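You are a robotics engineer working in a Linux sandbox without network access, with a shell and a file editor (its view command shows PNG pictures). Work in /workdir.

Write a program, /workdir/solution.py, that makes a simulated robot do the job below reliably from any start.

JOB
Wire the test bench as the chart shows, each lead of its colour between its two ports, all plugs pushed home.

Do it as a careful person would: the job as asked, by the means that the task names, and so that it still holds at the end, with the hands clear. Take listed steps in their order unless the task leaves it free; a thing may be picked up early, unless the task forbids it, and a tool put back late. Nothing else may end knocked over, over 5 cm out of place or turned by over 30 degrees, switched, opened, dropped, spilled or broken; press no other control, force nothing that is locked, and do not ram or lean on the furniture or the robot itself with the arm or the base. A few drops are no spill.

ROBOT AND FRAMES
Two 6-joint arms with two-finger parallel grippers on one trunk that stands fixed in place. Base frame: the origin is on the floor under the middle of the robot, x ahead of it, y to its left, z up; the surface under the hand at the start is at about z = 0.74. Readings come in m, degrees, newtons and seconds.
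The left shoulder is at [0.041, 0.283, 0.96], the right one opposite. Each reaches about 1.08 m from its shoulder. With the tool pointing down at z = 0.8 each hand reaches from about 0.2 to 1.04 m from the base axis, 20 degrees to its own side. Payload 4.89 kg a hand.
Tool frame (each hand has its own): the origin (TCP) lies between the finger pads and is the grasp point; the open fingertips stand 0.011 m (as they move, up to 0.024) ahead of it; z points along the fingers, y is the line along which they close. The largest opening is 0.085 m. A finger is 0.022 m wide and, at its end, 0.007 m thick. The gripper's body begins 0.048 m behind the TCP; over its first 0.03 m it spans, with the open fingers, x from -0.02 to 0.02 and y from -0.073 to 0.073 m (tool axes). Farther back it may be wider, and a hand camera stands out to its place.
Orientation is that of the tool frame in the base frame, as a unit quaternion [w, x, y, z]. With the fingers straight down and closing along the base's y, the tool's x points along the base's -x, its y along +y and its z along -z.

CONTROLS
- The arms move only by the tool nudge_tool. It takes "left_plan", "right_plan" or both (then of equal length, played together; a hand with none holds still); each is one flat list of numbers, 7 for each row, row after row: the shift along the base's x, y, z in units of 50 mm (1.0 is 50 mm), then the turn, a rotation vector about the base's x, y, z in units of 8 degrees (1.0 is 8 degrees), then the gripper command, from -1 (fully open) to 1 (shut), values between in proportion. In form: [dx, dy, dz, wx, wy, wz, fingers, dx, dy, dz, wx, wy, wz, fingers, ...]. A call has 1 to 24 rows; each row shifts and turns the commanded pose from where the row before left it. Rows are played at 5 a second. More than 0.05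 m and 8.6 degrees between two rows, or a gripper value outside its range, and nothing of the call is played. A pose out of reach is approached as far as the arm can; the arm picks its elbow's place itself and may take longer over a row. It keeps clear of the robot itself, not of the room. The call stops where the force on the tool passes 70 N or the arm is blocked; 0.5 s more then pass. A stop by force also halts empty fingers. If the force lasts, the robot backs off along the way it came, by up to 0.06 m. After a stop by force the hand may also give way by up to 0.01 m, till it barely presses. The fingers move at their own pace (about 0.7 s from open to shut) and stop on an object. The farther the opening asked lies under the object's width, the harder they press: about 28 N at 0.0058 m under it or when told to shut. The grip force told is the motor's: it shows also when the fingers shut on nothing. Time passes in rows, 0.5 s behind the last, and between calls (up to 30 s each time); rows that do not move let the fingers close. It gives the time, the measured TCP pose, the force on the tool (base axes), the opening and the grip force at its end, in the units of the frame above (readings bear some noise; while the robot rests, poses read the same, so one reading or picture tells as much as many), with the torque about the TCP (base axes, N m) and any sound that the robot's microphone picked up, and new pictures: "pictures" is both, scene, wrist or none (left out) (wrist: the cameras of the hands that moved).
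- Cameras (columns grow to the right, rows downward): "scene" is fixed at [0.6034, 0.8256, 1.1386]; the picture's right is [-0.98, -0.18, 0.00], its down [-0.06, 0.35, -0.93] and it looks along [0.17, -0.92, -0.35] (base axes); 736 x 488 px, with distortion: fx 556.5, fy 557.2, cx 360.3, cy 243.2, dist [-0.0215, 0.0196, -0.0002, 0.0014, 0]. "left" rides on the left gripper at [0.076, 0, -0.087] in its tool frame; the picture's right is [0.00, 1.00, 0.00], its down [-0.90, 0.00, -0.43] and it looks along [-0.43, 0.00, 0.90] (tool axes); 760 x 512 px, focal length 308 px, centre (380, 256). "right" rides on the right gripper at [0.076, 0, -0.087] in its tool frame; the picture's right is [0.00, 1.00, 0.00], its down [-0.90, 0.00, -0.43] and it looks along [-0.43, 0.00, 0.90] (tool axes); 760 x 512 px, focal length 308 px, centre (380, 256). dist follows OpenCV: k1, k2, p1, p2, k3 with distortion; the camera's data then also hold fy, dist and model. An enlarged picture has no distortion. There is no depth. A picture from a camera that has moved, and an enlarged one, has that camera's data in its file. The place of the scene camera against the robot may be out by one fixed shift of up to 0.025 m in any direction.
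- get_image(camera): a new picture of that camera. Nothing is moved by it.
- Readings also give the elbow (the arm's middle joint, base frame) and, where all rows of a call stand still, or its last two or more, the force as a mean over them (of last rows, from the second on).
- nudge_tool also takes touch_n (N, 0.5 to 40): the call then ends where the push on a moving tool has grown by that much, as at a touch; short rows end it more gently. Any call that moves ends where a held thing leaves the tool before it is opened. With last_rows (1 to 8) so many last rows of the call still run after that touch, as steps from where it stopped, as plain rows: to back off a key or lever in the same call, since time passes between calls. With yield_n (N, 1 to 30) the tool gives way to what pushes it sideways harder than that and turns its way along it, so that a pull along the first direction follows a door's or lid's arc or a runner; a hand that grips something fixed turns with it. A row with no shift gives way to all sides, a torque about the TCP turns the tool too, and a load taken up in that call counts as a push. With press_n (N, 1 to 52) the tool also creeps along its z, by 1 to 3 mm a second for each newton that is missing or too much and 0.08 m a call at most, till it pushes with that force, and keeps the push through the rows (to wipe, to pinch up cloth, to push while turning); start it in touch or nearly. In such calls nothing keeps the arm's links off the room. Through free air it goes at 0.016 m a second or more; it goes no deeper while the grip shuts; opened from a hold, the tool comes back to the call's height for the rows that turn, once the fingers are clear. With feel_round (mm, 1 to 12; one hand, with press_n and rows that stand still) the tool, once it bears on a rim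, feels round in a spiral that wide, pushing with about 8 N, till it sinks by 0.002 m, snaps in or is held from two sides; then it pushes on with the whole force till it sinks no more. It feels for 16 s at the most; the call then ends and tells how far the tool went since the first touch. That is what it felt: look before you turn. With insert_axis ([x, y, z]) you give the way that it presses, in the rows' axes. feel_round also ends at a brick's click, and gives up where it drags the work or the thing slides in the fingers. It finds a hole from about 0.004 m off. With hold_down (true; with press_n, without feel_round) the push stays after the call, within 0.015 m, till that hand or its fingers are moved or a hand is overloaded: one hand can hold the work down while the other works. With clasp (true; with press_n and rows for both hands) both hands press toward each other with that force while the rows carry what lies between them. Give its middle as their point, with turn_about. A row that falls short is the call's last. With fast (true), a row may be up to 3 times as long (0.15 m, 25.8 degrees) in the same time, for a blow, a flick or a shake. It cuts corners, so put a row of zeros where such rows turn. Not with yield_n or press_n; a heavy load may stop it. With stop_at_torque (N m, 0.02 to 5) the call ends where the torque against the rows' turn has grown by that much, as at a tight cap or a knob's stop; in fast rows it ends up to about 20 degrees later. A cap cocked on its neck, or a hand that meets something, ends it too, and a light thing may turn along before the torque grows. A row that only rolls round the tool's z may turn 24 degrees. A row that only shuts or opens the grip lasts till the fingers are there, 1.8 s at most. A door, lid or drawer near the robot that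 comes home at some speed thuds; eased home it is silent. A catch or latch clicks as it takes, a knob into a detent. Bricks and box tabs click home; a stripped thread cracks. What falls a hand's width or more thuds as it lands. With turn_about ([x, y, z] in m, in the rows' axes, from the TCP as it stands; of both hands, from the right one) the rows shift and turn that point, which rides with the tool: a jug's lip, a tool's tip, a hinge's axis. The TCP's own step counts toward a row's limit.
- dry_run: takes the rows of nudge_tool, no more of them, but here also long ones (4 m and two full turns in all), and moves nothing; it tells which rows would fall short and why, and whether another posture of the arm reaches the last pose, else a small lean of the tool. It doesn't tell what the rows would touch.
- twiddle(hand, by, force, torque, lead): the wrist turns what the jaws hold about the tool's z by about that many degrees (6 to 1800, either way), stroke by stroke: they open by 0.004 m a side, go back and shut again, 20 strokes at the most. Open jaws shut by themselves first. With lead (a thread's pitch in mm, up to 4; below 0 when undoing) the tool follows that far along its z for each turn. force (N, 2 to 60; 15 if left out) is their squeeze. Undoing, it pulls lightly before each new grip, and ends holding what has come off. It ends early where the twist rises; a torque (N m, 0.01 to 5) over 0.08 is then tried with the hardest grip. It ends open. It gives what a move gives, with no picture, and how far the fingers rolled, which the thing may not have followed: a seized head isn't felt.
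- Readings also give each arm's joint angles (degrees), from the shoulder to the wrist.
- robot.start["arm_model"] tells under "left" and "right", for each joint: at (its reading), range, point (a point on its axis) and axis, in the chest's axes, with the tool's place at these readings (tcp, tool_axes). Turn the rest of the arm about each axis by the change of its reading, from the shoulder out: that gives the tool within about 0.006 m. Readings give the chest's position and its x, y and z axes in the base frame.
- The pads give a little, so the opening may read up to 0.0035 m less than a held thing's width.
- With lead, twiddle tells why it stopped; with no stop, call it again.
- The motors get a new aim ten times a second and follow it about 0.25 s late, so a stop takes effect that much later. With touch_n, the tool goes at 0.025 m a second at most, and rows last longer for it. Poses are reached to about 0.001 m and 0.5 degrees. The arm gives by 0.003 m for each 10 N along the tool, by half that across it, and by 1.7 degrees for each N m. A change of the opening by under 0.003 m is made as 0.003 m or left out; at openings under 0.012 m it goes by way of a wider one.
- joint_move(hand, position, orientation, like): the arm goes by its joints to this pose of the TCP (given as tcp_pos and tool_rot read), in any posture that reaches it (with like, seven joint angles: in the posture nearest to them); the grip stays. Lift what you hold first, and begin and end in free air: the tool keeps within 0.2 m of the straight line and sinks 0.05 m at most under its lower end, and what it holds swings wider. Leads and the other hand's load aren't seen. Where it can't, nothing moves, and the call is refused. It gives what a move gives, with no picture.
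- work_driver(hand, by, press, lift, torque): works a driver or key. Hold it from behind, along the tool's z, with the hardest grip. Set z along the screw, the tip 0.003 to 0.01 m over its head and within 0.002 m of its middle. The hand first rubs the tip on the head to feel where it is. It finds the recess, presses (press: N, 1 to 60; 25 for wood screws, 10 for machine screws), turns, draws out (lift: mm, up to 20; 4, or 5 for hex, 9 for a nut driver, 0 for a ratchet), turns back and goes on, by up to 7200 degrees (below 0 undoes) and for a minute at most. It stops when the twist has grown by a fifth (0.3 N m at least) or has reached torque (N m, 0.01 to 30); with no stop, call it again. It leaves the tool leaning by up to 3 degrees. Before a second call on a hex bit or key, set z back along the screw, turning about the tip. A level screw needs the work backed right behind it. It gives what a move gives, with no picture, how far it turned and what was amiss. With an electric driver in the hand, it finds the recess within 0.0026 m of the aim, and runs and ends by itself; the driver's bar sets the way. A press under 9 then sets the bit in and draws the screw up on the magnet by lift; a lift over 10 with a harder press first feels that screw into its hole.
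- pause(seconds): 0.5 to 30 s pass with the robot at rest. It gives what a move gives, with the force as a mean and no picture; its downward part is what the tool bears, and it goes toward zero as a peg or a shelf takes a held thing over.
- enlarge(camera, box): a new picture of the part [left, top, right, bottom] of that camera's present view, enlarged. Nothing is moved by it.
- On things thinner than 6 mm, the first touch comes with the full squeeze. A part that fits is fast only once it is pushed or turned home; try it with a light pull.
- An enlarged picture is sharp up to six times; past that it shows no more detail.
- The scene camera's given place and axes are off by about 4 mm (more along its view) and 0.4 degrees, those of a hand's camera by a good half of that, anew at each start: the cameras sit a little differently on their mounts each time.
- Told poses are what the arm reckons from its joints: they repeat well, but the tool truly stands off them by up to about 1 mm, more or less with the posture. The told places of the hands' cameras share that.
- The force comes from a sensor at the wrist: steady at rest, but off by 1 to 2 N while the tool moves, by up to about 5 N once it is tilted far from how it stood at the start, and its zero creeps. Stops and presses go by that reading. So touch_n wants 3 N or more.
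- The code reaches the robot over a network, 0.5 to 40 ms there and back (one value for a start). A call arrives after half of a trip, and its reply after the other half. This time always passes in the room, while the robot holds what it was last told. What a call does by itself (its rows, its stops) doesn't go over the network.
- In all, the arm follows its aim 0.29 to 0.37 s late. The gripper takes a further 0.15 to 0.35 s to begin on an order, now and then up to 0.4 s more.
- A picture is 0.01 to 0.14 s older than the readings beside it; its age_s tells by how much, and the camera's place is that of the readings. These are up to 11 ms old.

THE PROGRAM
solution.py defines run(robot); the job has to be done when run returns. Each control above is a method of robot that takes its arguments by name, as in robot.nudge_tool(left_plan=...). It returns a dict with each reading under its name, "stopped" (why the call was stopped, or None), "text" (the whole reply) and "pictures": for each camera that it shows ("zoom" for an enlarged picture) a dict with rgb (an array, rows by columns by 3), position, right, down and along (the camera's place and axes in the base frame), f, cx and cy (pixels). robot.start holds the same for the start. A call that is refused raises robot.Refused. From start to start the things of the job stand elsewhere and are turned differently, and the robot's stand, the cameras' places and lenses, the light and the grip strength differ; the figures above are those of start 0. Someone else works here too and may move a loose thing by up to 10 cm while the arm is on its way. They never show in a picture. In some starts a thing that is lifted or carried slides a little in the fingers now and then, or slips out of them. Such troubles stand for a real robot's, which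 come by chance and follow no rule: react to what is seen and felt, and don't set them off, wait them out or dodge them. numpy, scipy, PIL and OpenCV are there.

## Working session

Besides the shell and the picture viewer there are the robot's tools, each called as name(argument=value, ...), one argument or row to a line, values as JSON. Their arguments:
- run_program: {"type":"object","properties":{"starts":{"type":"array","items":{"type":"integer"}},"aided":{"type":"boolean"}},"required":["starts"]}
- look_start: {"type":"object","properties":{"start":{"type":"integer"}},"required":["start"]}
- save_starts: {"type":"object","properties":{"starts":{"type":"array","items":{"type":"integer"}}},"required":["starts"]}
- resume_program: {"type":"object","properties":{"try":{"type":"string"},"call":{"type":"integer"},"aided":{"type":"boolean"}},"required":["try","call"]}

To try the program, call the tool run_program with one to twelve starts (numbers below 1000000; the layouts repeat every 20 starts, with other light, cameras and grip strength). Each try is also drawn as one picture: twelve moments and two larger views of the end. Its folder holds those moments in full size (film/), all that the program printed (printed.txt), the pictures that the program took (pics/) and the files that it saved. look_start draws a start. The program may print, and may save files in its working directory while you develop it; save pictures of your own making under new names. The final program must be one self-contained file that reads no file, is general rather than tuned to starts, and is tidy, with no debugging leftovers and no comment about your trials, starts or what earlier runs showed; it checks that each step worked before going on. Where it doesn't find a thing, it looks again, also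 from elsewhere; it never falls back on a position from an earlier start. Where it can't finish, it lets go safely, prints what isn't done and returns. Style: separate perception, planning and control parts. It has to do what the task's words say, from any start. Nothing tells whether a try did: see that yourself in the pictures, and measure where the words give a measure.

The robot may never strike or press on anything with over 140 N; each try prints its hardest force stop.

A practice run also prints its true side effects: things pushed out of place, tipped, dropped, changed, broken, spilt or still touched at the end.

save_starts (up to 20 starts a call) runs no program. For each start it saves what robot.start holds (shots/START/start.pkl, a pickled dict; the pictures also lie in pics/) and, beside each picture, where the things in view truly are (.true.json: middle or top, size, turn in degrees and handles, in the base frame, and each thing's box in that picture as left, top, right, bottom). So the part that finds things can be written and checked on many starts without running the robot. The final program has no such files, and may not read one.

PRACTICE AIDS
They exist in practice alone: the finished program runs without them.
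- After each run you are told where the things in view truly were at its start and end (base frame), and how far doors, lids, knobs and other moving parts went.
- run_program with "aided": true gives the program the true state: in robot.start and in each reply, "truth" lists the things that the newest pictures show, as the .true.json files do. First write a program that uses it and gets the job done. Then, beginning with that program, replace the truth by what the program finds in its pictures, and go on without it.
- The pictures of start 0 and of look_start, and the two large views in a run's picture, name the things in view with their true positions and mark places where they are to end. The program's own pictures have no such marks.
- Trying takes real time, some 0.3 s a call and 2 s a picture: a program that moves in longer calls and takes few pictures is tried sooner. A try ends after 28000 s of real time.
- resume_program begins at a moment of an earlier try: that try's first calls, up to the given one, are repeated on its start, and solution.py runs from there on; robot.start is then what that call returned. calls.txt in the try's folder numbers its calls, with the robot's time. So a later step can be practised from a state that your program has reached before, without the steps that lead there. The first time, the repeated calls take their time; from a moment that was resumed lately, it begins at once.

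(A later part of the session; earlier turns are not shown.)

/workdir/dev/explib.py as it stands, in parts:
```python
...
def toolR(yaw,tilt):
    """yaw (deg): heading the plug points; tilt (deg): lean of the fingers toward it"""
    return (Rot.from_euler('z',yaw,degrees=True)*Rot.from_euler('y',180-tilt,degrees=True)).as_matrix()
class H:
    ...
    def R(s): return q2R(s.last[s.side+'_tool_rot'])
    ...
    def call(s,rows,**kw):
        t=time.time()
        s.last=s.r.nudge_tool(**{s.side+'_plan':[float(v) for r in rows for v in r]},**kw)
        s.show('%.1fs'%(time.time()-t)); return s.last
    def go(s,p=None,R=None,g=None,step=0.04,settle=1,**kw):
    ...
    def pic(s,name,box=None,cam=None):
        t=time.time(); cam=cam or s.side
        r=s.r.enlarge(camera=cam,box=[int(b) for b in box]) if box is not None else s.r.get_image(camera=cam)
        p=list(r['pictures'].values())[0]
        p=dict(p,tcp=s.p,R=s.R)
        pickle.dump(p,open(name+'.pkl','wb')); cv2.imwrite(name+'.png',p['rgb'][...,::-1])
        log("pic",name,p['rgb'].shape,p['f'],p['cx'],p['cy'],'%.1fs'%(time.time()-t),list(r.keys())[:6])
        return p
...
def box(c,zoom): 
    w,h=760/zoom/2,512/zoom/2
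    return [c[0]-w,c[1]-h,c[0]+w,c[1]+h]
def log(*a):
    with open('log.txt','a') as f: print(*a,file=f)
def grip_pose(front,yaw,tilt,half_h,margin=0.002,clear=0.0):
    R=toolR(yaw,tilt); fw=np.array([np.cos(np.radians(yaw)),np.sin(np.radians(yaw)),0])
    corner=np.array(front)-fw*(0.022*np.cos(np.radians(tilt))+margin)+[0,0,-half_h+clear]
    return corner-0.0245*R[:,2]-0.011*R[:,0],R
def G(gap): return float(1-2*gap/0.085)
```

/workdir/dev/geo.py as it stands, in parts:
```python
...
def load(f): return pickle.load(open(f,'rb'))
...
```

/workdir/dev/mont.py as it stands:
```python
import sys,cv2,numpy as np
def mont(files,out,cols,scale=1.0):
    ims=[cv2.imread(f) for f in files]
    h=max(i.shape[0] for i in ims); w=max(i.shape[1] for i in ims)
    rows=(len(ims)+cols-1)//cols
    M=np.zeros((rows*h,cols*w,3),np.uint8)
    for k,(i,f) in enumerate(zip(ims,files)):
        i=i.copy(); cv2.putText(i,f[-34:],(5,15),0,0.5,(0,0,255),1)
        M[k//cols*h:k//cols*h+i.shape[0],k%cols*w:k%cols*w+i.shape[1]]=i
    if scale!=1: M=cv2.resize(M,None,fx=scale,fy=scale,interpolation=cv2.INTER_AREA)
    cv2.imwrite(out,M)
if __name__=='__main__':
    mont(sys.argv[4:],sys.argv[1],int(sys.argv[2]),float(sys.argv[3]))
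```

View /tmp/a.png

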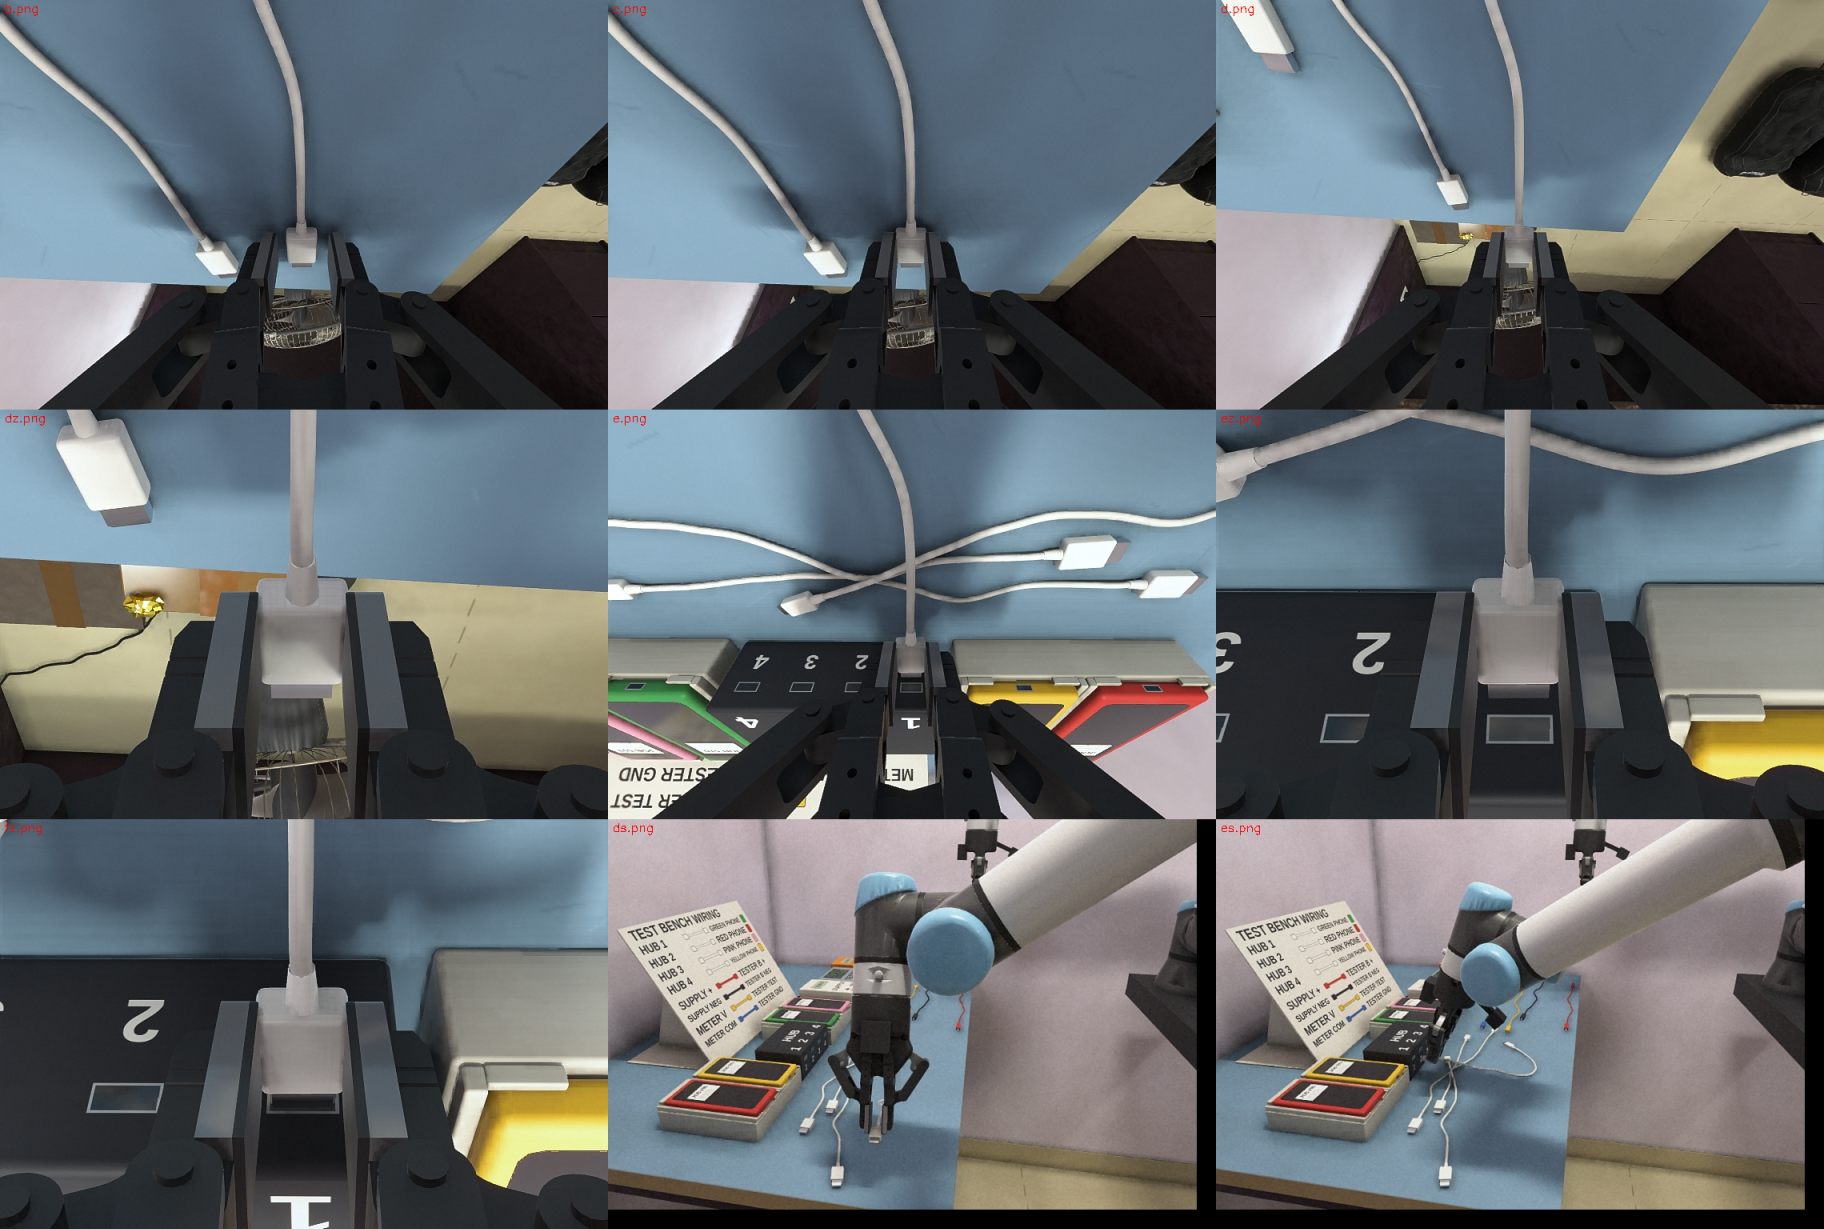

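```bash
cd /workdir; cat runs/003_start0/calls.txt | cut -c1-100 | tail -5; grep 'stopped in row' runs/003_start0/log.txt; cat dev/explib.py > solution.py; cat >> solution.py <<'E'
def run(robot):
    L=H(robot,'left'); L.g=1
    L.call([[0]*6+[1]]*3)
    for i in range(16):
        r=L.call([[0.02,0,0,0,0,0,1]]+[[0]*6+[1]]*2)
        log([l for l in r['text'].split('\n') if 'sound' in l or 'click' in l or 'hear' in l])
        if i in (3,7): L.pic('z%d'%i,box([380,310],4))
        if r['left_contact_force'][0]<-28: break
    log(r['text'])
    L.pic('zend',box([380,310],4))
    for i in range(9):
        r=L.call([[-0.02,0,0,0,0,0,1]]+[[0]*6+[1]]*2)
        if r['left_contact_force'][0]>3: break
    L.go(g=G(0.024),settle=3)
    L.pic('open',box([380,310],4))
    L.go(L.p+[-0.01,0,0.05])
    L.pic('up')
    L.pic('upz',box([380,220],3))
    L.pic('s',cam='scene')
E
```

```text
15 15.2 s get_image
16 15.3 s enlarge
17 15.3 s get_image
18 16.4 s nudge_tool
19 16.4 s enlarge
0.8s left t 6.6 [0.7208 0.3401 0.7659] F [-1.5, -0.2, 0.4] T [0.03, -0.15, -0.05] gap 0.0276 0.0 J [2.5, 43.4, 0.0, 90.3, 130.7, 109.9, 98.0] stopped in row 6 (left hand): the force on the tool changed by as much as was asked; the commanded pose now lies on the row's line, as far along as the tool got
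stopped in row 6 (left hand): the force on the tool changed by as much as was asked; the commanded pose now lies on the row's line, as far along as the tool got
```

resume_program(
  try="003_start0",
  call=18,
)

```text
start 0: the program ran to its end; ended at 51 s after 35 calls; force stops 0; side effects: none; picture: runs/004_start0/film.png
truly, at the start (base frame, m): white charging lead middle [0.811, 0.204, 0.744]; wide plug middle [0.768, 0.365, 0.744], turned 15.0 degrees; narrow plug middle [0.863, 0.049, 0.745], turned -156.0 degrees; white charging lead middle [0.736, 0.182, 0.742]; wide plug middle [0.72, 0.348, 0.744], turned 5.0 degrees; narrow plug middle [0.751, 0.018, 0.743], turned -175.0 degrees; white charging lead middle [0.822, 0.045, 0.743]; wide plug middle [0.826, 0.21, 0.744], turned 5.0 degrees; narrow plug middle [0.801, -0.118, 0.743], turned 172.0 degrees; white charging lead middle [0.849, 0.101, 0.742]; wide plug middle [0.847, 0.268, 0.744], turned 1.0 degrees; narrow plug middle [0.853, -0.063, 0.743], turned -178.0 degrees; red test lead middle [0.638, -0.337, 0.743]; red test plug middle [0.639, -0.169, 0.744], turned 0.0 degrees; red test plug middle [0.637, -0.504, 0.744], turned 180.0 degrees; black test lead middle [0.737, -0.381, 0.743]
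truly, at the end (base frame, m): white charging lead middle [0.811, 0.204, 0.744]; wide plug middle [0.768, 0.365, 0.744], turned 15.0 degrees; narrow plug middle [0.863, 0.049, 0.745], turned -156.0 degrees; white charging lead middle [0.759, 0.067, 0.754]; wide plug middle [0.893, 0.119, 0.78], turned -90.0 degrees; narrow plug middle [0.746, -0.054, 0.743], turned -145.0 degrees; white charging lead middle [0.822, 0.045, 0.743]; wide plug middle [0.826, 0.21, 0.744], turned 5.0 degrees; narrow plug middle [0.801, -0.118, 0.743], turned 172.0 degrees; white charging lead middle [0.849, 0.101, 0.742]; wide plug middle [0.847, 0.268, 0.744], turned 1.0 degrees; narrow plug middle [0.853, -0.063, 0.743], turned -178.0 degrees; red test lead middle [0.638, -0.337, 0.743]; red test plug middle [0.639, -0.169, 0.744], turned 0.0 degrees; red test plug middle [0.637, -0.504, 0.744], turned 180.0 degrees; black test lead middle [0.737, -0.381, 0.743]
```

```bash
cd /workdir/runs/004_start0; grep -v -E '^(right_|chest|left_|\[\]|pic)' log.txt | sed 's/ J \[.*\]//' | cut -c1-200; python3 ../../dev/mont.py /tmp/a.png 3 0.7 z3.png zend.png open.png up.png upz.png s.png
```

```text
1.1s left t 17.6 [0.877  0.1192 0.8029] F [-3.7, 1.2, 0.3] T [-0.02, -0.14, 0.05] gap 0.0161 28.0 None
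0.9s left t 18.7 [0.8771 0.1193 0.8029] F [-4.5, 0.5, 0.9] T [-0.04, -0.09, 0.02] gap 0.0161 28.2 None
1.0s left t 19.9 [0.8779 0.1193 0.803 ] F [-6.2, 0.2, 0.1] T [-0.05, -0.17, 0.0] gap 0.0161 27.8 None
1.3s left t 21.1 [0.8782 0.1193 0.8031] F [-7.5, 0.7, 0.3] T [-0.09, -0.18, -0.02] gap 0.0161 28.0 None
1.2s left t 22.3 [0.8791 0.1192 0.8029] F [-9.1, -0.2, -0.2] T [0.03, -0.16, 0.03] gap 0.0161 27.9 None
1.1s left t 23.6 [0.8796 0.1191 0.803 ] F [-11.5, 2.2, 0.3] T [0.02, -0.15, 0.06] gap 0.0161 27.9 None
0.9s left t 24.8 [0.8802 0.1189 0.8033] F [-13.6, 2.9, 1.1] T [-0.05, -0.02, 0.03] gap 0.0161 27.6 None
0.8s left t 25.9 [0.8805 0.1189 0.8033] F [-14.8, 2.8, 1.0] T [-0.03, 0.01, 0.06] gap 0.0161 27.4 None
1.3s left t 27.1 [0.8808 0.1189 0.8033] F [-17.0, 2.3, 1.2] T [0.03, 0.06, 0.08] gap 0.0161 28.2 None
1.2s left t 28.4 [0.8837 0.1192 0.803 ] F [-9.2, 1.3, 0.7] T [-0.03, -0.01, 0.03] gap 0.0161 27.7 None
['heard: snap']
1.2s left t 29.6 [0.8846 0.1191 0.8032] F [-9.4, 0.2, 0.9] T [-0.06, -0.02, 0.01] gap 0.0161 27.7 None
0.9s left t 30.8 [0.8847 0.119  0.8032] F [-11.3, 2.1, 1.1] T [0.01, 0.03, 0.06] gap 0.0161 28.0 None
1.0s left t 32.0 [0.8849 0.119  0.8033] F [-14.9, 2.7, 1.2] T [0.0, 0.09, 0.06] gap 0.0161 28.1 None
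1.5s left t 33.1 [0.885  0.119  0.8033] F [-18.7, 2.7, 1.8] T [0.01, 0.11, 0.07] gap 0.0161 28.0 None
1.0s left t 34.3 [0.8851 0.119  0.8034] F [-21.8, 2.9, 2.1] T [0.0, 0.17, 0.06] gap 0.0161 27.8 None
1.1s left t 35.5 [0.8853 0.1191 0.8034] F [-24.4, 2.7, 2.7] T [0.03, 0.27, 0.07] gap 0.0161 28.0 None
1.1s left t 36.7 [0.8855 0.1191 0.8033] F [-27.0, 2.6, 3.0] T [0.04, 0.32, 0.07] gap 0.0161 27.7 None
time_s: 36.7
left joints allow a turn about the tool's z of: [180.0, -160.0]
1.0s left t 38.0 [0.8855 0.1191 0.8033] F [-25.0, 2.6, 2.4] T [0.02, 0.22, 0.07] gap 0.0161 27.5 None
1.2s left t 39.1 [0.8854 0.1191 0.8032] F [-22.2, 2.7, 2.1] T [0.01, 0.18, 0.06] gap 0.0161 27.8 None
1.0s left t 40.3 [0.8853 0.1191 0.8032] F [-19.1, 2.6, 1.3] T [0.03, 0.11, 0.06] gap 0.0161 27.8 None
1.0s left t 41.5 [0.8853 0.1191 0.8031] F [-15.7, 2.2, 1.0] T [0.06, 0.08, 0.08] gap 0.0161 27.9 None
1.0s left t 42.7 [0.8852 0.1192 0.803 ] F [-11.3, 0.1, 0.8] T [0.0, -0.03, 0.02] gap 0.0161 27.9 None
0.9s left t 43.9 [0.8851 0.1192 0.803 ] F [-7.7, -0.2, -1.3] T [-0.03, -0.08, 0.01] gap 0.0161 27.6 None
1.2s left t 45.1 [0.885  0.1192 0.8029] F [-4.6, -0.4, -1.9] T [-0.02, -0.13, 0.01] gap 0.0161 27.1 None
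1.0s left t 46.3 [0.8849 0.1192 0.8029] F [-2.6, -0.1, -2.9] T [-0.04, -0.17, 0.01] gap 0.0161 28.1 None
0.9s left t 47.5 [0.8849 0.1192 0.8028] F [1.3, 0.3, -3.4] T [-0.04, -0.15, 0.01] gap 0.0161 27.8 None
1.2s left t 49.7 [0.8849 0.1192 0.8029] F [-1.9, 0.0, -0.1] T [-0.01, -0.28, 0.02] gap 0.0239 0.0 None
0.6s left t 50.9 [0.8741 0.1194 0.8542] F [-1.6, 0.6, -0.3] T [-0.11, -0.25, -0.01] gap 0.0239 0.1 None
```

View /tmp/a.png

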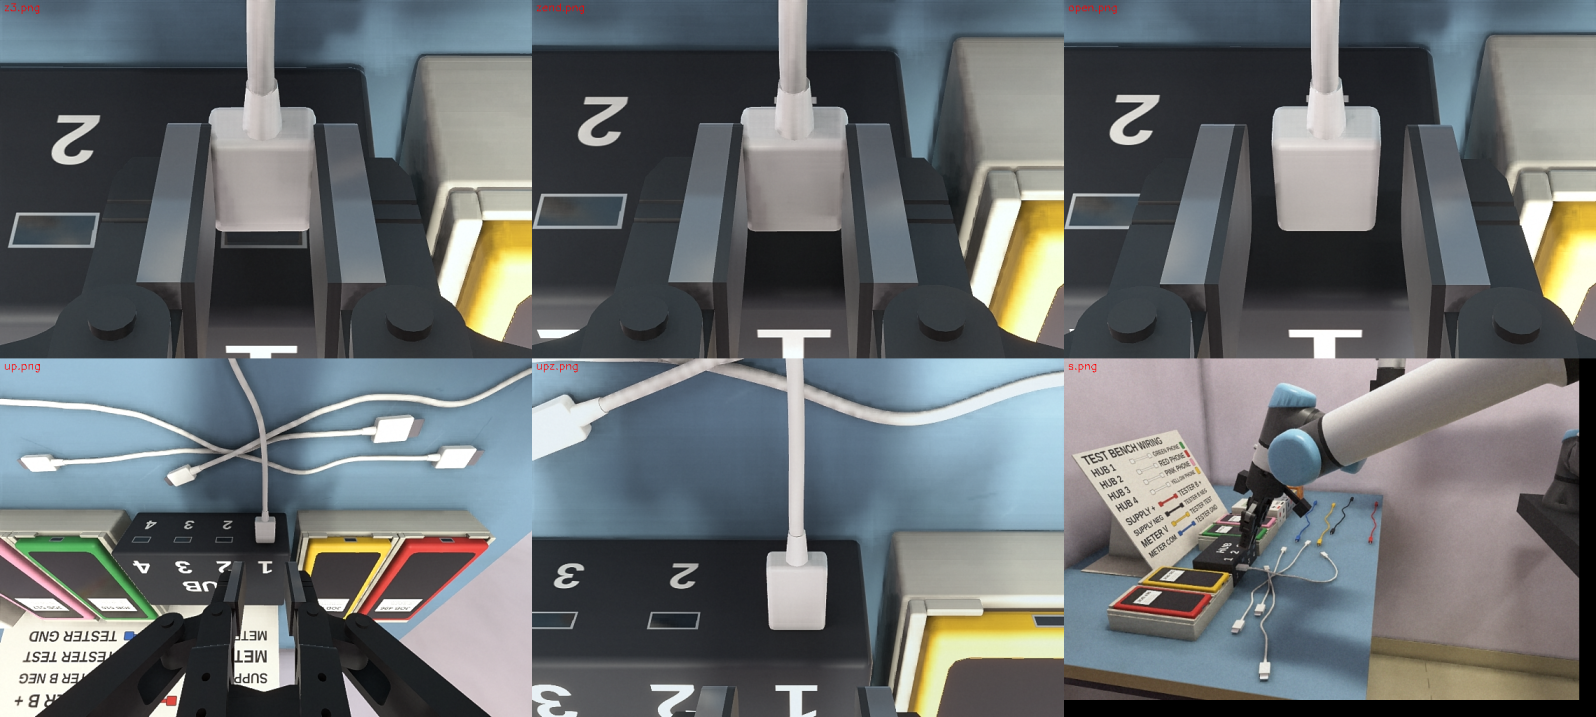

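```bash
cd /workdir
cat >> dev/explib.py <<'E'
def path(h,pts,tilt,step=0.03,settle=1,**kw):
    """pts: list of (x,y,z,yaw) TCP way points, first is the present one"""
    rows=[]; p=h.p; R=h.R
    for a,b in zip(pts[:-1],pts[1:]):
        a=np.array(a,float); b=np.array(b,float)
        n=int(max(1,np.ceil(np.linalg.norm(b[:3]-a[:3])/step),np.ceil(abs(b[3]-a[3])/7.5)))
        for k in range(1,n+1):
            c=a+(b-a)*k/n; Rn=toolR(c[3],tilt)
            rows.append([*((c[:3]-p)/0.05),*(Rot.from_matrix(Rn@R.T).as_rotvec(degrees=True)/8),h.g]); p=c[:3]; R=Rn
    rows+=[[0]*6+[h.g]]*settle
    while rows:
        h.call(rows[:24],**kw); rows=rows[24:]
def pick(h,centre,yaw,tilt,kind):
    fr,hh,w={'wide':(0.013,0.004,0.016),'nar':(0.0125,0.0035,0.012),'test':(0.0095,0.0045,0.010)}[kind]
    fw=np.array([np.cos(np.radians(yaw)),np.sin(np.radians(yaw)),0])
    p,Rt=grip_pose(np.array([*centre,0.74+hh])+fr*fw,yaw,tilt,hh)
    h.go(p+[0,0,0.06],Rt,g=G(w+0.008),settle=2)
    h.go(p+[0,0,0.0003],Rt,step=0.02)
    h.go(g=1,settle=2)
E
cat dev/explib.py > solution.py; cat >> solution.py <<'E'
def run(robot):
    L=H(robot,'left'); R=H(robot,'right')
    R.go([0.62,-0.42,1.0],toolR(60,35))
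    pick(L,[0.847,0.268],91,20,'wide')
    p=L.p
    def snap(n): L.pic('s%d'%n,cam='scene'); R.pic('r%d'%n)
    W=[(*p,91),(0.82,0.25,0.88,91),(0.79,0.19,1.0,91),(0.77,0.10,1.12,91)]
    for i in range(3):
        path(L,W[i:i+2],20); snap(i)
    W=[W[-1],(0.74,0.28,1.14,-70),(0.75,0.24,1.04,-70),(0.77,0.17,0.93,-70),(0.80,0.10,0.84,-45),(0.85,0.083,0.805,0)]
    for i in range(5):
        path(L,W[i:i+2],20); snap(i+3)
        if i==0: L.pic('hang')
    L.pic('end')
E
```

```text
(no output)
```

run_program(
  starts=[0],
)

```text
start 0: the program ran to its end; ended at 28 s after 30 calls; force stops 0; side effects: tb usb3 lead a is still touched; picture: runs/005_start0/film.png
truly, at the start (base frame, m): white charging lead middle [0.811, 0.204, 0.744]; wide plug middle [0.768, 0.365, 0.744], turned 15.0 degrees; narrow plug middle [0.863, 0.049, 0.745], turned -156.0 degrees; white charging lead middle [0.736, 0.182, 0.742]; wide plug middle [0.72, 0.348, 0.744], turned 5.0 degrees; narrow plug middle [0.751, 0.018, 0.743], turned -175.0 degrees; white charging lead middle [0.822, 0.045, 0.743]; wide plug middle [0.826, 0.21, 0.744], turned 5.0 degrees; narrow plug middle [0.801, -0.118, 0.743], turned 172.0 degrees; white charging lead middle [0.849, 0.101, 0.742]; wide plug middle [0.847, 0.268, 0.744], turned 1.0 degrees; narrow plug middle [0.853, -0.063, 0.743], turned -178.0 degrees; red test lead middle [0.638, -0.337, 0.743]; red test plug middle [0.639, -0.169, 0.744], turned 0.0 degrees; red test plug middle [0.637, -0.504, 0.744], turned 180.0 degrees; black test lead middle [0.737, -0.381, 0.743]
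truly, at the end (base frame, m): white charging lead middle [0.803, 0.202, 0.743]; wide plug middle [0.768, 0.365, 0.744], turned 15.0 degrees; narrow plug middle [0.835, 0.041, 0.744], turned -167.0 degrees; white charging lead middle [0.736, 0.182, 0.742]; wide plug middle [0.72, 0.348, 0.744], turned 5.0 degrees; narrow plug middle [0.751, 0.018, 0.743], turned -175.0 degrees; white charging lead middle [0.821, 0.046, 0.742]; wide plug middle [0.825, 0.212, 0.744], turned 3.0 degrees; narrow plug middle [0.801, -0.118, 0.743], turned 172.0 degrees; white charging lead middle [0.751, 0.18, 0.752]; wide plug middle [0.856, 0.083, 0.782], turned -90.0 degrees; narrow plug middle [0.697, 0.333, 0.743], turned 11.0 degrees; red test lead middle [0.638, -0.337, 0.743]; red test plug middle [0.639, -0.169, 0.744], turned 0.0 degrees; red test plug middle [0.637, -0.504, 0.744], turned 180.0 degrees; black test lead middle [0.737, -0.381, 0.743]
```

```bash
cd /workdir/runs/005_start0; grep -v pic log.txt | cut -c1-22 | tr '\n' ';'; python3 ../../dev/mont.py /tmp/a.png 4 0.65 s1.png s2.png s3.png s4.png r1.png r2.png r3.png r4.png s5.png s7.png hang.png end.png
```

```text
1.3s right t 2.6 [ 0.6;1.6s left t 6.0 [0.846;1.1s left t 7.4 [0.847;1.1s left t 9.0 [0.847;2.3s left t 10.6 [0.81;2.7s left t 12.5 [0.79;2.9s left t 14.6 [0.77;6.1s left t 19.9 [0.73;2.0s left t 21.7 [0.74;2.1s left t 23.6 [0.77;2.7s left t 26.1 [0.80;2.6s left t 28.2 [0.84;
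```

View /tmp/a.png

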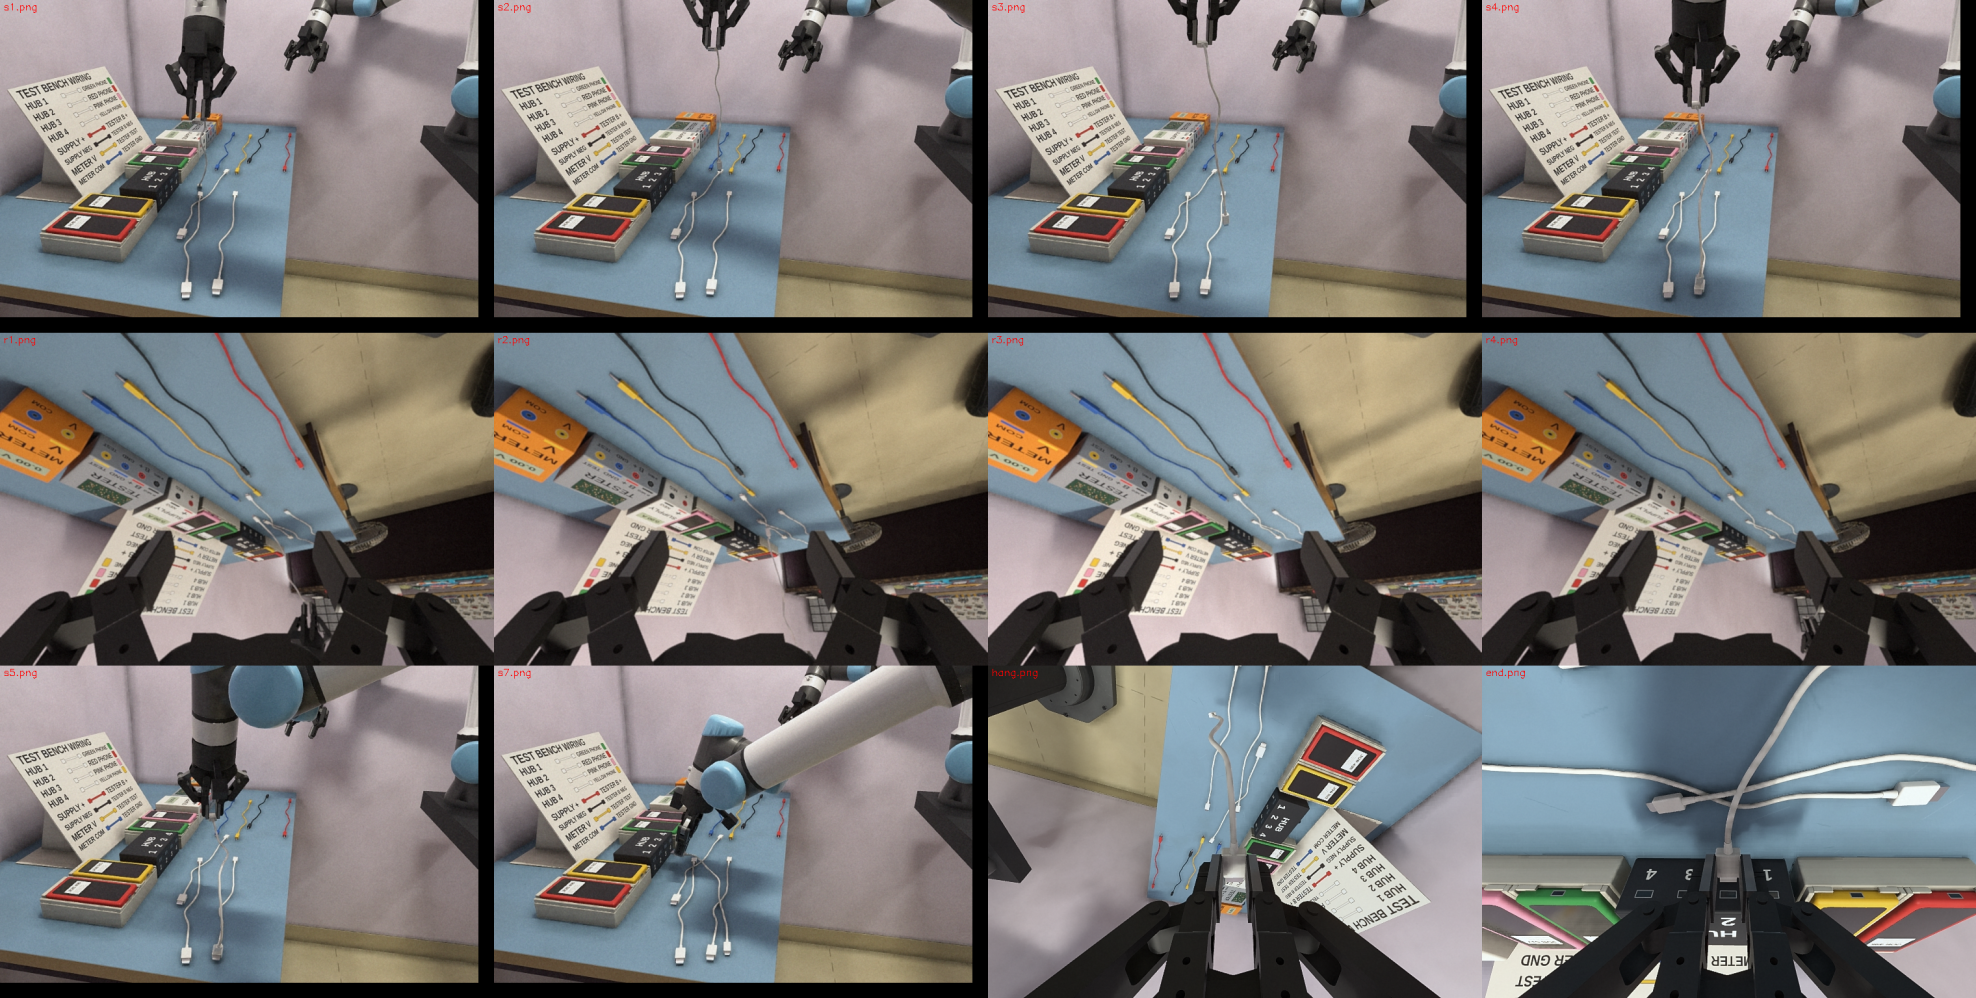

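```bash
cd /workdir
python3 - <<'E'
import pickle,numpy as np,cv2
out=[]
for s in range(20):
    d=pickle.load(open(f'shots/{s}/start.pkl','rb'))
    print(s,[(c,p['f'],p['rgb'].shape[:2],'dist' in p) for c,p in d['pictures'].items() if c!='scene'],np.round(d['left_joint angles']))
    if s in (16,7,14,17,15,3):
        res=0.003; X,Y=np.meshgrid(np.arange(1.25,0.2,-res),np.arange(1.0,-0.9,-res),indexing='ij')
        P=np.stack([X,Y,X*0+0.74],-1); M=np.zeros(X.shape+(3,),np.uint8); best=np.zeros(X.shape)
        for c in ('left','right'):
            p=d['pictures'][c]; D=P-p['position']; z=D@p['along']
            u=p['cx']+p['f']*(D@p['right'])/z; v=p['cy']+p['f']*(D@p['down'])/z
            im=cv2.remap(p['rgb'],u.astype('f4'),v.astype('f4'),1)
            w=(u>0)*(u<759)*(v>0)*(v<511)*(z>0)*(1/np.linalg.norm(D,axis=-1))*np.where((v>300)&(abs(u-380)>100)|(v>460),0.01,1)
            M[w>best]=im[w>best]; best=np.maximum(best,w)
        out.append(M)
cv2.imwrite('/tmp/a.png',np.vstack([np.hstack(out[:3]),np.hstack(out[3:])])[...,::-1])
E
```

```text
0 [('right', 308.5, (512, 760), False), ('left', 308.5, (512, 760), False)] [  8.  15.   0.  94. 109.  90.   8.]
1 [('right', 308.5, (512, 760), False), ('left', 308.5, (512, 760), False)] [16.  7.  0. 92. 99. 90. 16.]
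2 [('right', 308.5, (512, 760), False), ('left', 308.5, (512, 760), False)] [ 5.  7.  0. 90. 97. 90.  5.]
3 [('right', 308.5, (512, 760), False), ('left', 308.5, (512, 760), False)] [ 11.   2.   0.  98. 100.  90.  11.]
4 [('right', 308.5, (512, 760), False), ('left', 308.5, (512, 760), False)] [ -1.  11.   0.  96. 107.  90.  -1.]
5 [('right', 308.5, (512, 760), False), ('left', 308.5, (512, 760), False)] [14.  5.  0. 93. 98. 90. 14.]
6 [('right', 308.5, (512, 760), False), ('left', 308.5, (512, 760), False)] [  6.  13.   0.  88. 101.  90.   6.]
7 [('right', 308.5, (512, 760), False), ('left', 308.5, (512, 760), False)] [ 10.   3.   0. 106. 109.  90.  10.]
8 [('right', 308.5, (512, 760), False), ('left', 308.5, (512, 760), False)] [ 5. 10.  0. 89. 99. 90.  5.]
9 [('right', 308.5, (512, 760), False), ('left', 308.5, (512, 760), False)] [ 15.  16.   0.  85. 101.  90.  15.]
10 [('right', 308.5, (512, 760), False), ('left', 308.5, (512, 760), False)] [ 10.  22.   0.  85. 106.  90.  10.]
11 [('right', 308.5, (512, 760), False), ('left', 308.5, (512, 760), False)] [ 14.   5.   0.  96. 101.  90.  14.]
12 [('right', 308.5, (512, 760), False), ('left', 308.5, (512, 760), False)] [ 11.  16.   0.  90. 105.  90.  11.]
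13 [('right', 308.5, (512, 760), False), ('left', 308.5, (512, 760), False)] [19. 10.  0. 89. 99. 90. 19.]
14 [('right', 308.5, (512, 760), False), ('left', 308.5, (512, 760), False)] [ -4.  21.   0.  80. 101.  90.  -4.]
15 [('right', 308.5, (512, 760), False), ('left', 308.5, (512, 760), False)] [17.  8.  0. 91. 99. 90. 17.]
16 [('right', 308.5, (512, 760), False), ('left', 308.5, (512, 760), False)] [-24. -20.   0. 122. 102.  90. -24.]
17 [('right', 308.5, (512, 760), False), ('left', 308.5, (512, 760), False)] [28.  6.  0. 88. 95. 90. 28.]
18 [('right', 308.5, (512, 760), False), ('left', 308.5, (512, 760), False)] [  7.   9.   0. 102. 111.  90.   7.]
19 [('right', 308.5, (512, 760), False), ('left', 308.5, (512, 760), False)] [21. 12.  0. 83. 95. 90. 21.]
```

View /tmp/a.png

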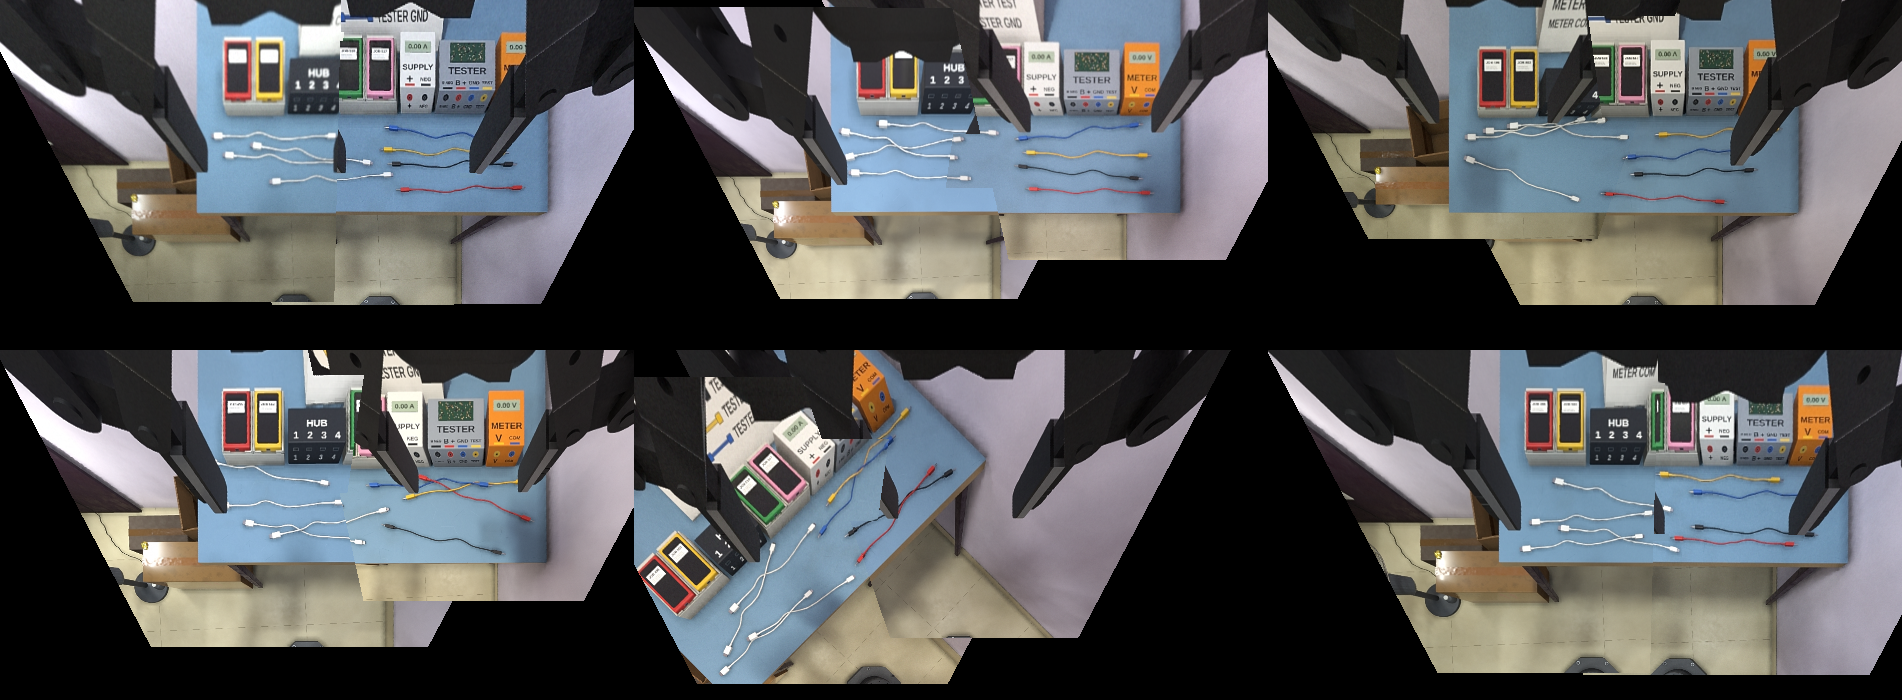

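```bash
cd /workdir
cat dev/explib.py > solution.py; cat >> solution.py <<'E'
def heard(r): return [l for l in r['text'].split('\n') if 'heard' in l]
def trials(h,kind,port,hh,depth,push):
    p,Rt=grip_pose(port,0,20,hh,clear=0.0003)
    back=np.array([depth+0.004,0,0])
    h.go(p-back+[-0.03,0,0.03],Rt); h.go(p-back,Rt,settle=2)
    h.pic(kind+'0',box([380,310],5))
    t0=h.last['time_s']
    r=h.call([[0]*6+[1]],press_n=25,feel_round=4,insert_axis=[1,0,0])
    print(kind,'feel',round(r['time_s']-t0,1),np.round(h.p-p,4),r[h.side+'_contact_force'],r['text'].split('\n')[-3:])
    ref=h.p; ref[0]-=0.0003
    h.go(ref-back,Rt,step=0.004,settle=1)
    for dy,dz,dp,dyaw in [(0,0,0,0),(0,1,0,0),(0,-1,0,0),(1,0,0,0),(0,2,0,0),(0,-2,0,0),(2,0,0,0),(0,0,5,0),(0,0,-5,0),(0,0,10,0),(0,0,-10,0),(0,0,0,5),(0,3,0,0),(0,-3,0,0)]:
        Q=Rot.from_euler('yz',[dp,dyaw],degrees=True).as_matrix()
        tip=np.array(port)+[depth,0,0]+(ref-p)
        q=tip+Q@(ref-tip)+[0,dy/1000,dz/1000]
        h.go(q-back,Q@Rt,settle=2); e=h.p-(q-back)
        r=h.go(q+[push,0,0],Q@Rt,step=0.004,settle=2)
        log('RES',kind,(dy,dz,dp,dyaw),'e',np.round(e*1e3,1),'d',np.round((h.p-q)*1e3,1),r[h.side+'_contact_force'],heard(r))
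        r=h.go(h.p-back-[push,0,0],Q@Rt,step=0.004,settle=1)
        log('RES   out',r[h.side+'_contact_force'],r[h.side+'_finger_gap'],heard(r),r['stopped'])
        h.pic(kind+'_%d_%d_%d_%d'%(dy,dz,dp,dyaw),box([380,310],5))
def run(robot):
    L=H(robot,'left'); R=H(robot,'right')
    pick(L,[0.751,0.018],-85,20,'nar'); L.go(L.p+[0,0,0.06])
    L.go([0.80,0.15,0.83],toolR(-30,20))
    trials(L,'nar',[0.9065,0.193,0.78],0.0035,0.0065,0.006)
    L.go([0.78,0.25,0.775],toolR(0,20)); L.go(g=G(0.03),settle=2); L.go(L.p+[0,0,0.1])
    pick(L,[0.768,0.365],105,20,'wide'); L.go(L.p+[0,0,0.06])
    trials(L,'wide',[0.906,0.119,0.78],0.004,0.008,0.007)
    L.go([0.7,0.3,0.9])
    pick(R,[0.639,-0.169],90,20,'test'); R.go(R.p+[0,0,0.06])
    trials(R,'test',[0.906,-0.2255,0.78],0.0045,0.015,0.007)
E
```

```text
(no output)
```

run_program(
  starts=[0],
)

```text
start 0: the program ran to its end; ended at 303 s after 200 calls; force stops 0; side effects: tb usb0 lead a is still touched; tb red lead a is still touched; picture: runs/006_start0/film.png
truly, at the start (base frame, m): white charging lead middle [0.811, 0.204, 0.744]; wide plug middle [0.768, 0.365, 0.744], turned 15.0 degrees; narrow plug middle [0.863, 0.049, 0.745], turned -156.0 degrees; white charging lead middle [0.736, 0.182, 0.742]; wide plug middle [0.72, 0.348, 0.744], turned 5.0 degrees; narrow plug middle [0.751, 0.018, 0.743], turned -175.0 degrees; white charging lead middle [0.822, 0.045, 0.743]; wide plug middle [0.826, 0.21, 0.744], turned 5.0 degrees; narrow plug middle [0.801, -0.118, 0.743], turned 172.0 degrees; white charging lead middle [0.849, 0.101, 0.742]; wide plug middle [0.847, 0.268, 0.744], turned 1.0 degrees; narrow plug middle [0.853, -0.063, 0.743], turned -178.0 degrees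; red test lead middle [0.638, -0.337, 0.743]; red test plug middle [0.639, -0.169, 0.744], turned 0.0 degrees; red test plug middle [0.637, -0.504, 0.744], turned 180.0 degrees; black test lead middle [0.737, -0.381, 0.743]
truly, at the end (base frame, m): white charging lead middle [0.63, 0.237, 0.815]; wide plug middle [0.699, 0.299, 0.876], turned -90.0 degrees; narrow plug middle [0.691, 0.141, 0.746], turned -148.0 degrees; white charging lead middle [0.7, 0.371, 0.725]; wide plug middle [0.655, 0.44, 0.613], turned 124.0 degrees; narrow plug middle [0.786, 0.248, 0.747], turned 129.0 degrees; white charging lead middle [0.821, 0.045, 0.742]; wide plug middle [0.826, 0.211, 0.744], turned 4.0 degrees; narrow plug middle [0.801, -0.118, 0.743], turned 172.0 degrees; white charging lead middle [0.849, 0.101, 0.742]; wide plug middle [0.847, 0.268, 0.744], turned 1.0 degrees; narrow plug middle [0.852, -0.063, 0.743], turned -177.0 degrees; red test lead middle [0.74, -0.3, 0.748]; red test plug middle [0.862, -0.225, 0.778], turned -90.0 degrees; black test lead middle [0.734, -0.381, 0.743]; black test plug middle [0.748, -0.215, 0.744], turned -12.0 degrees
nar feel 17.7 [-0.0026  0.0021  0.0047] [-10.3, -3.6, -1.7] ['the left tool went since the first touch: [0.0037, 0.0022, 0.0053]', 'chest position: [-0.0001, -0.0001, 0.9599]', 'chest axes: [[1.0, 0.0, 0.0002], [0.0, 1.0, 0.0001], [-0.0002, -0.0001, 1.0]]']
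wide feel 5.4 [0.0034 0.0002 0.0029] [-3.6, 1.2, 2.3] ['chest axes: [[1.0, 0.0, 0.0001], [0.0, 1.0, 0.0], [-0.0001, 0.0, 1.0]]', 'heard: snap', 'stopped in row 1 (left hand): it sank and bears again, or is held from two sides; the commanded pose is now the measured one']
test feel 5.1 [-0.0001  0.0008  0.0016] [-2.0, 0.8, 1.7] ['chest axes: [[1.0, 0.0001, 0.0], [-0.0001, 1.0, 0.0], [0.0, 0.0, 1.0]]', 'heard: snap', 'stopped in row 1 (right hand): it sank and bears again, or is held from two sides; the commanded pose is now the measured one']
```

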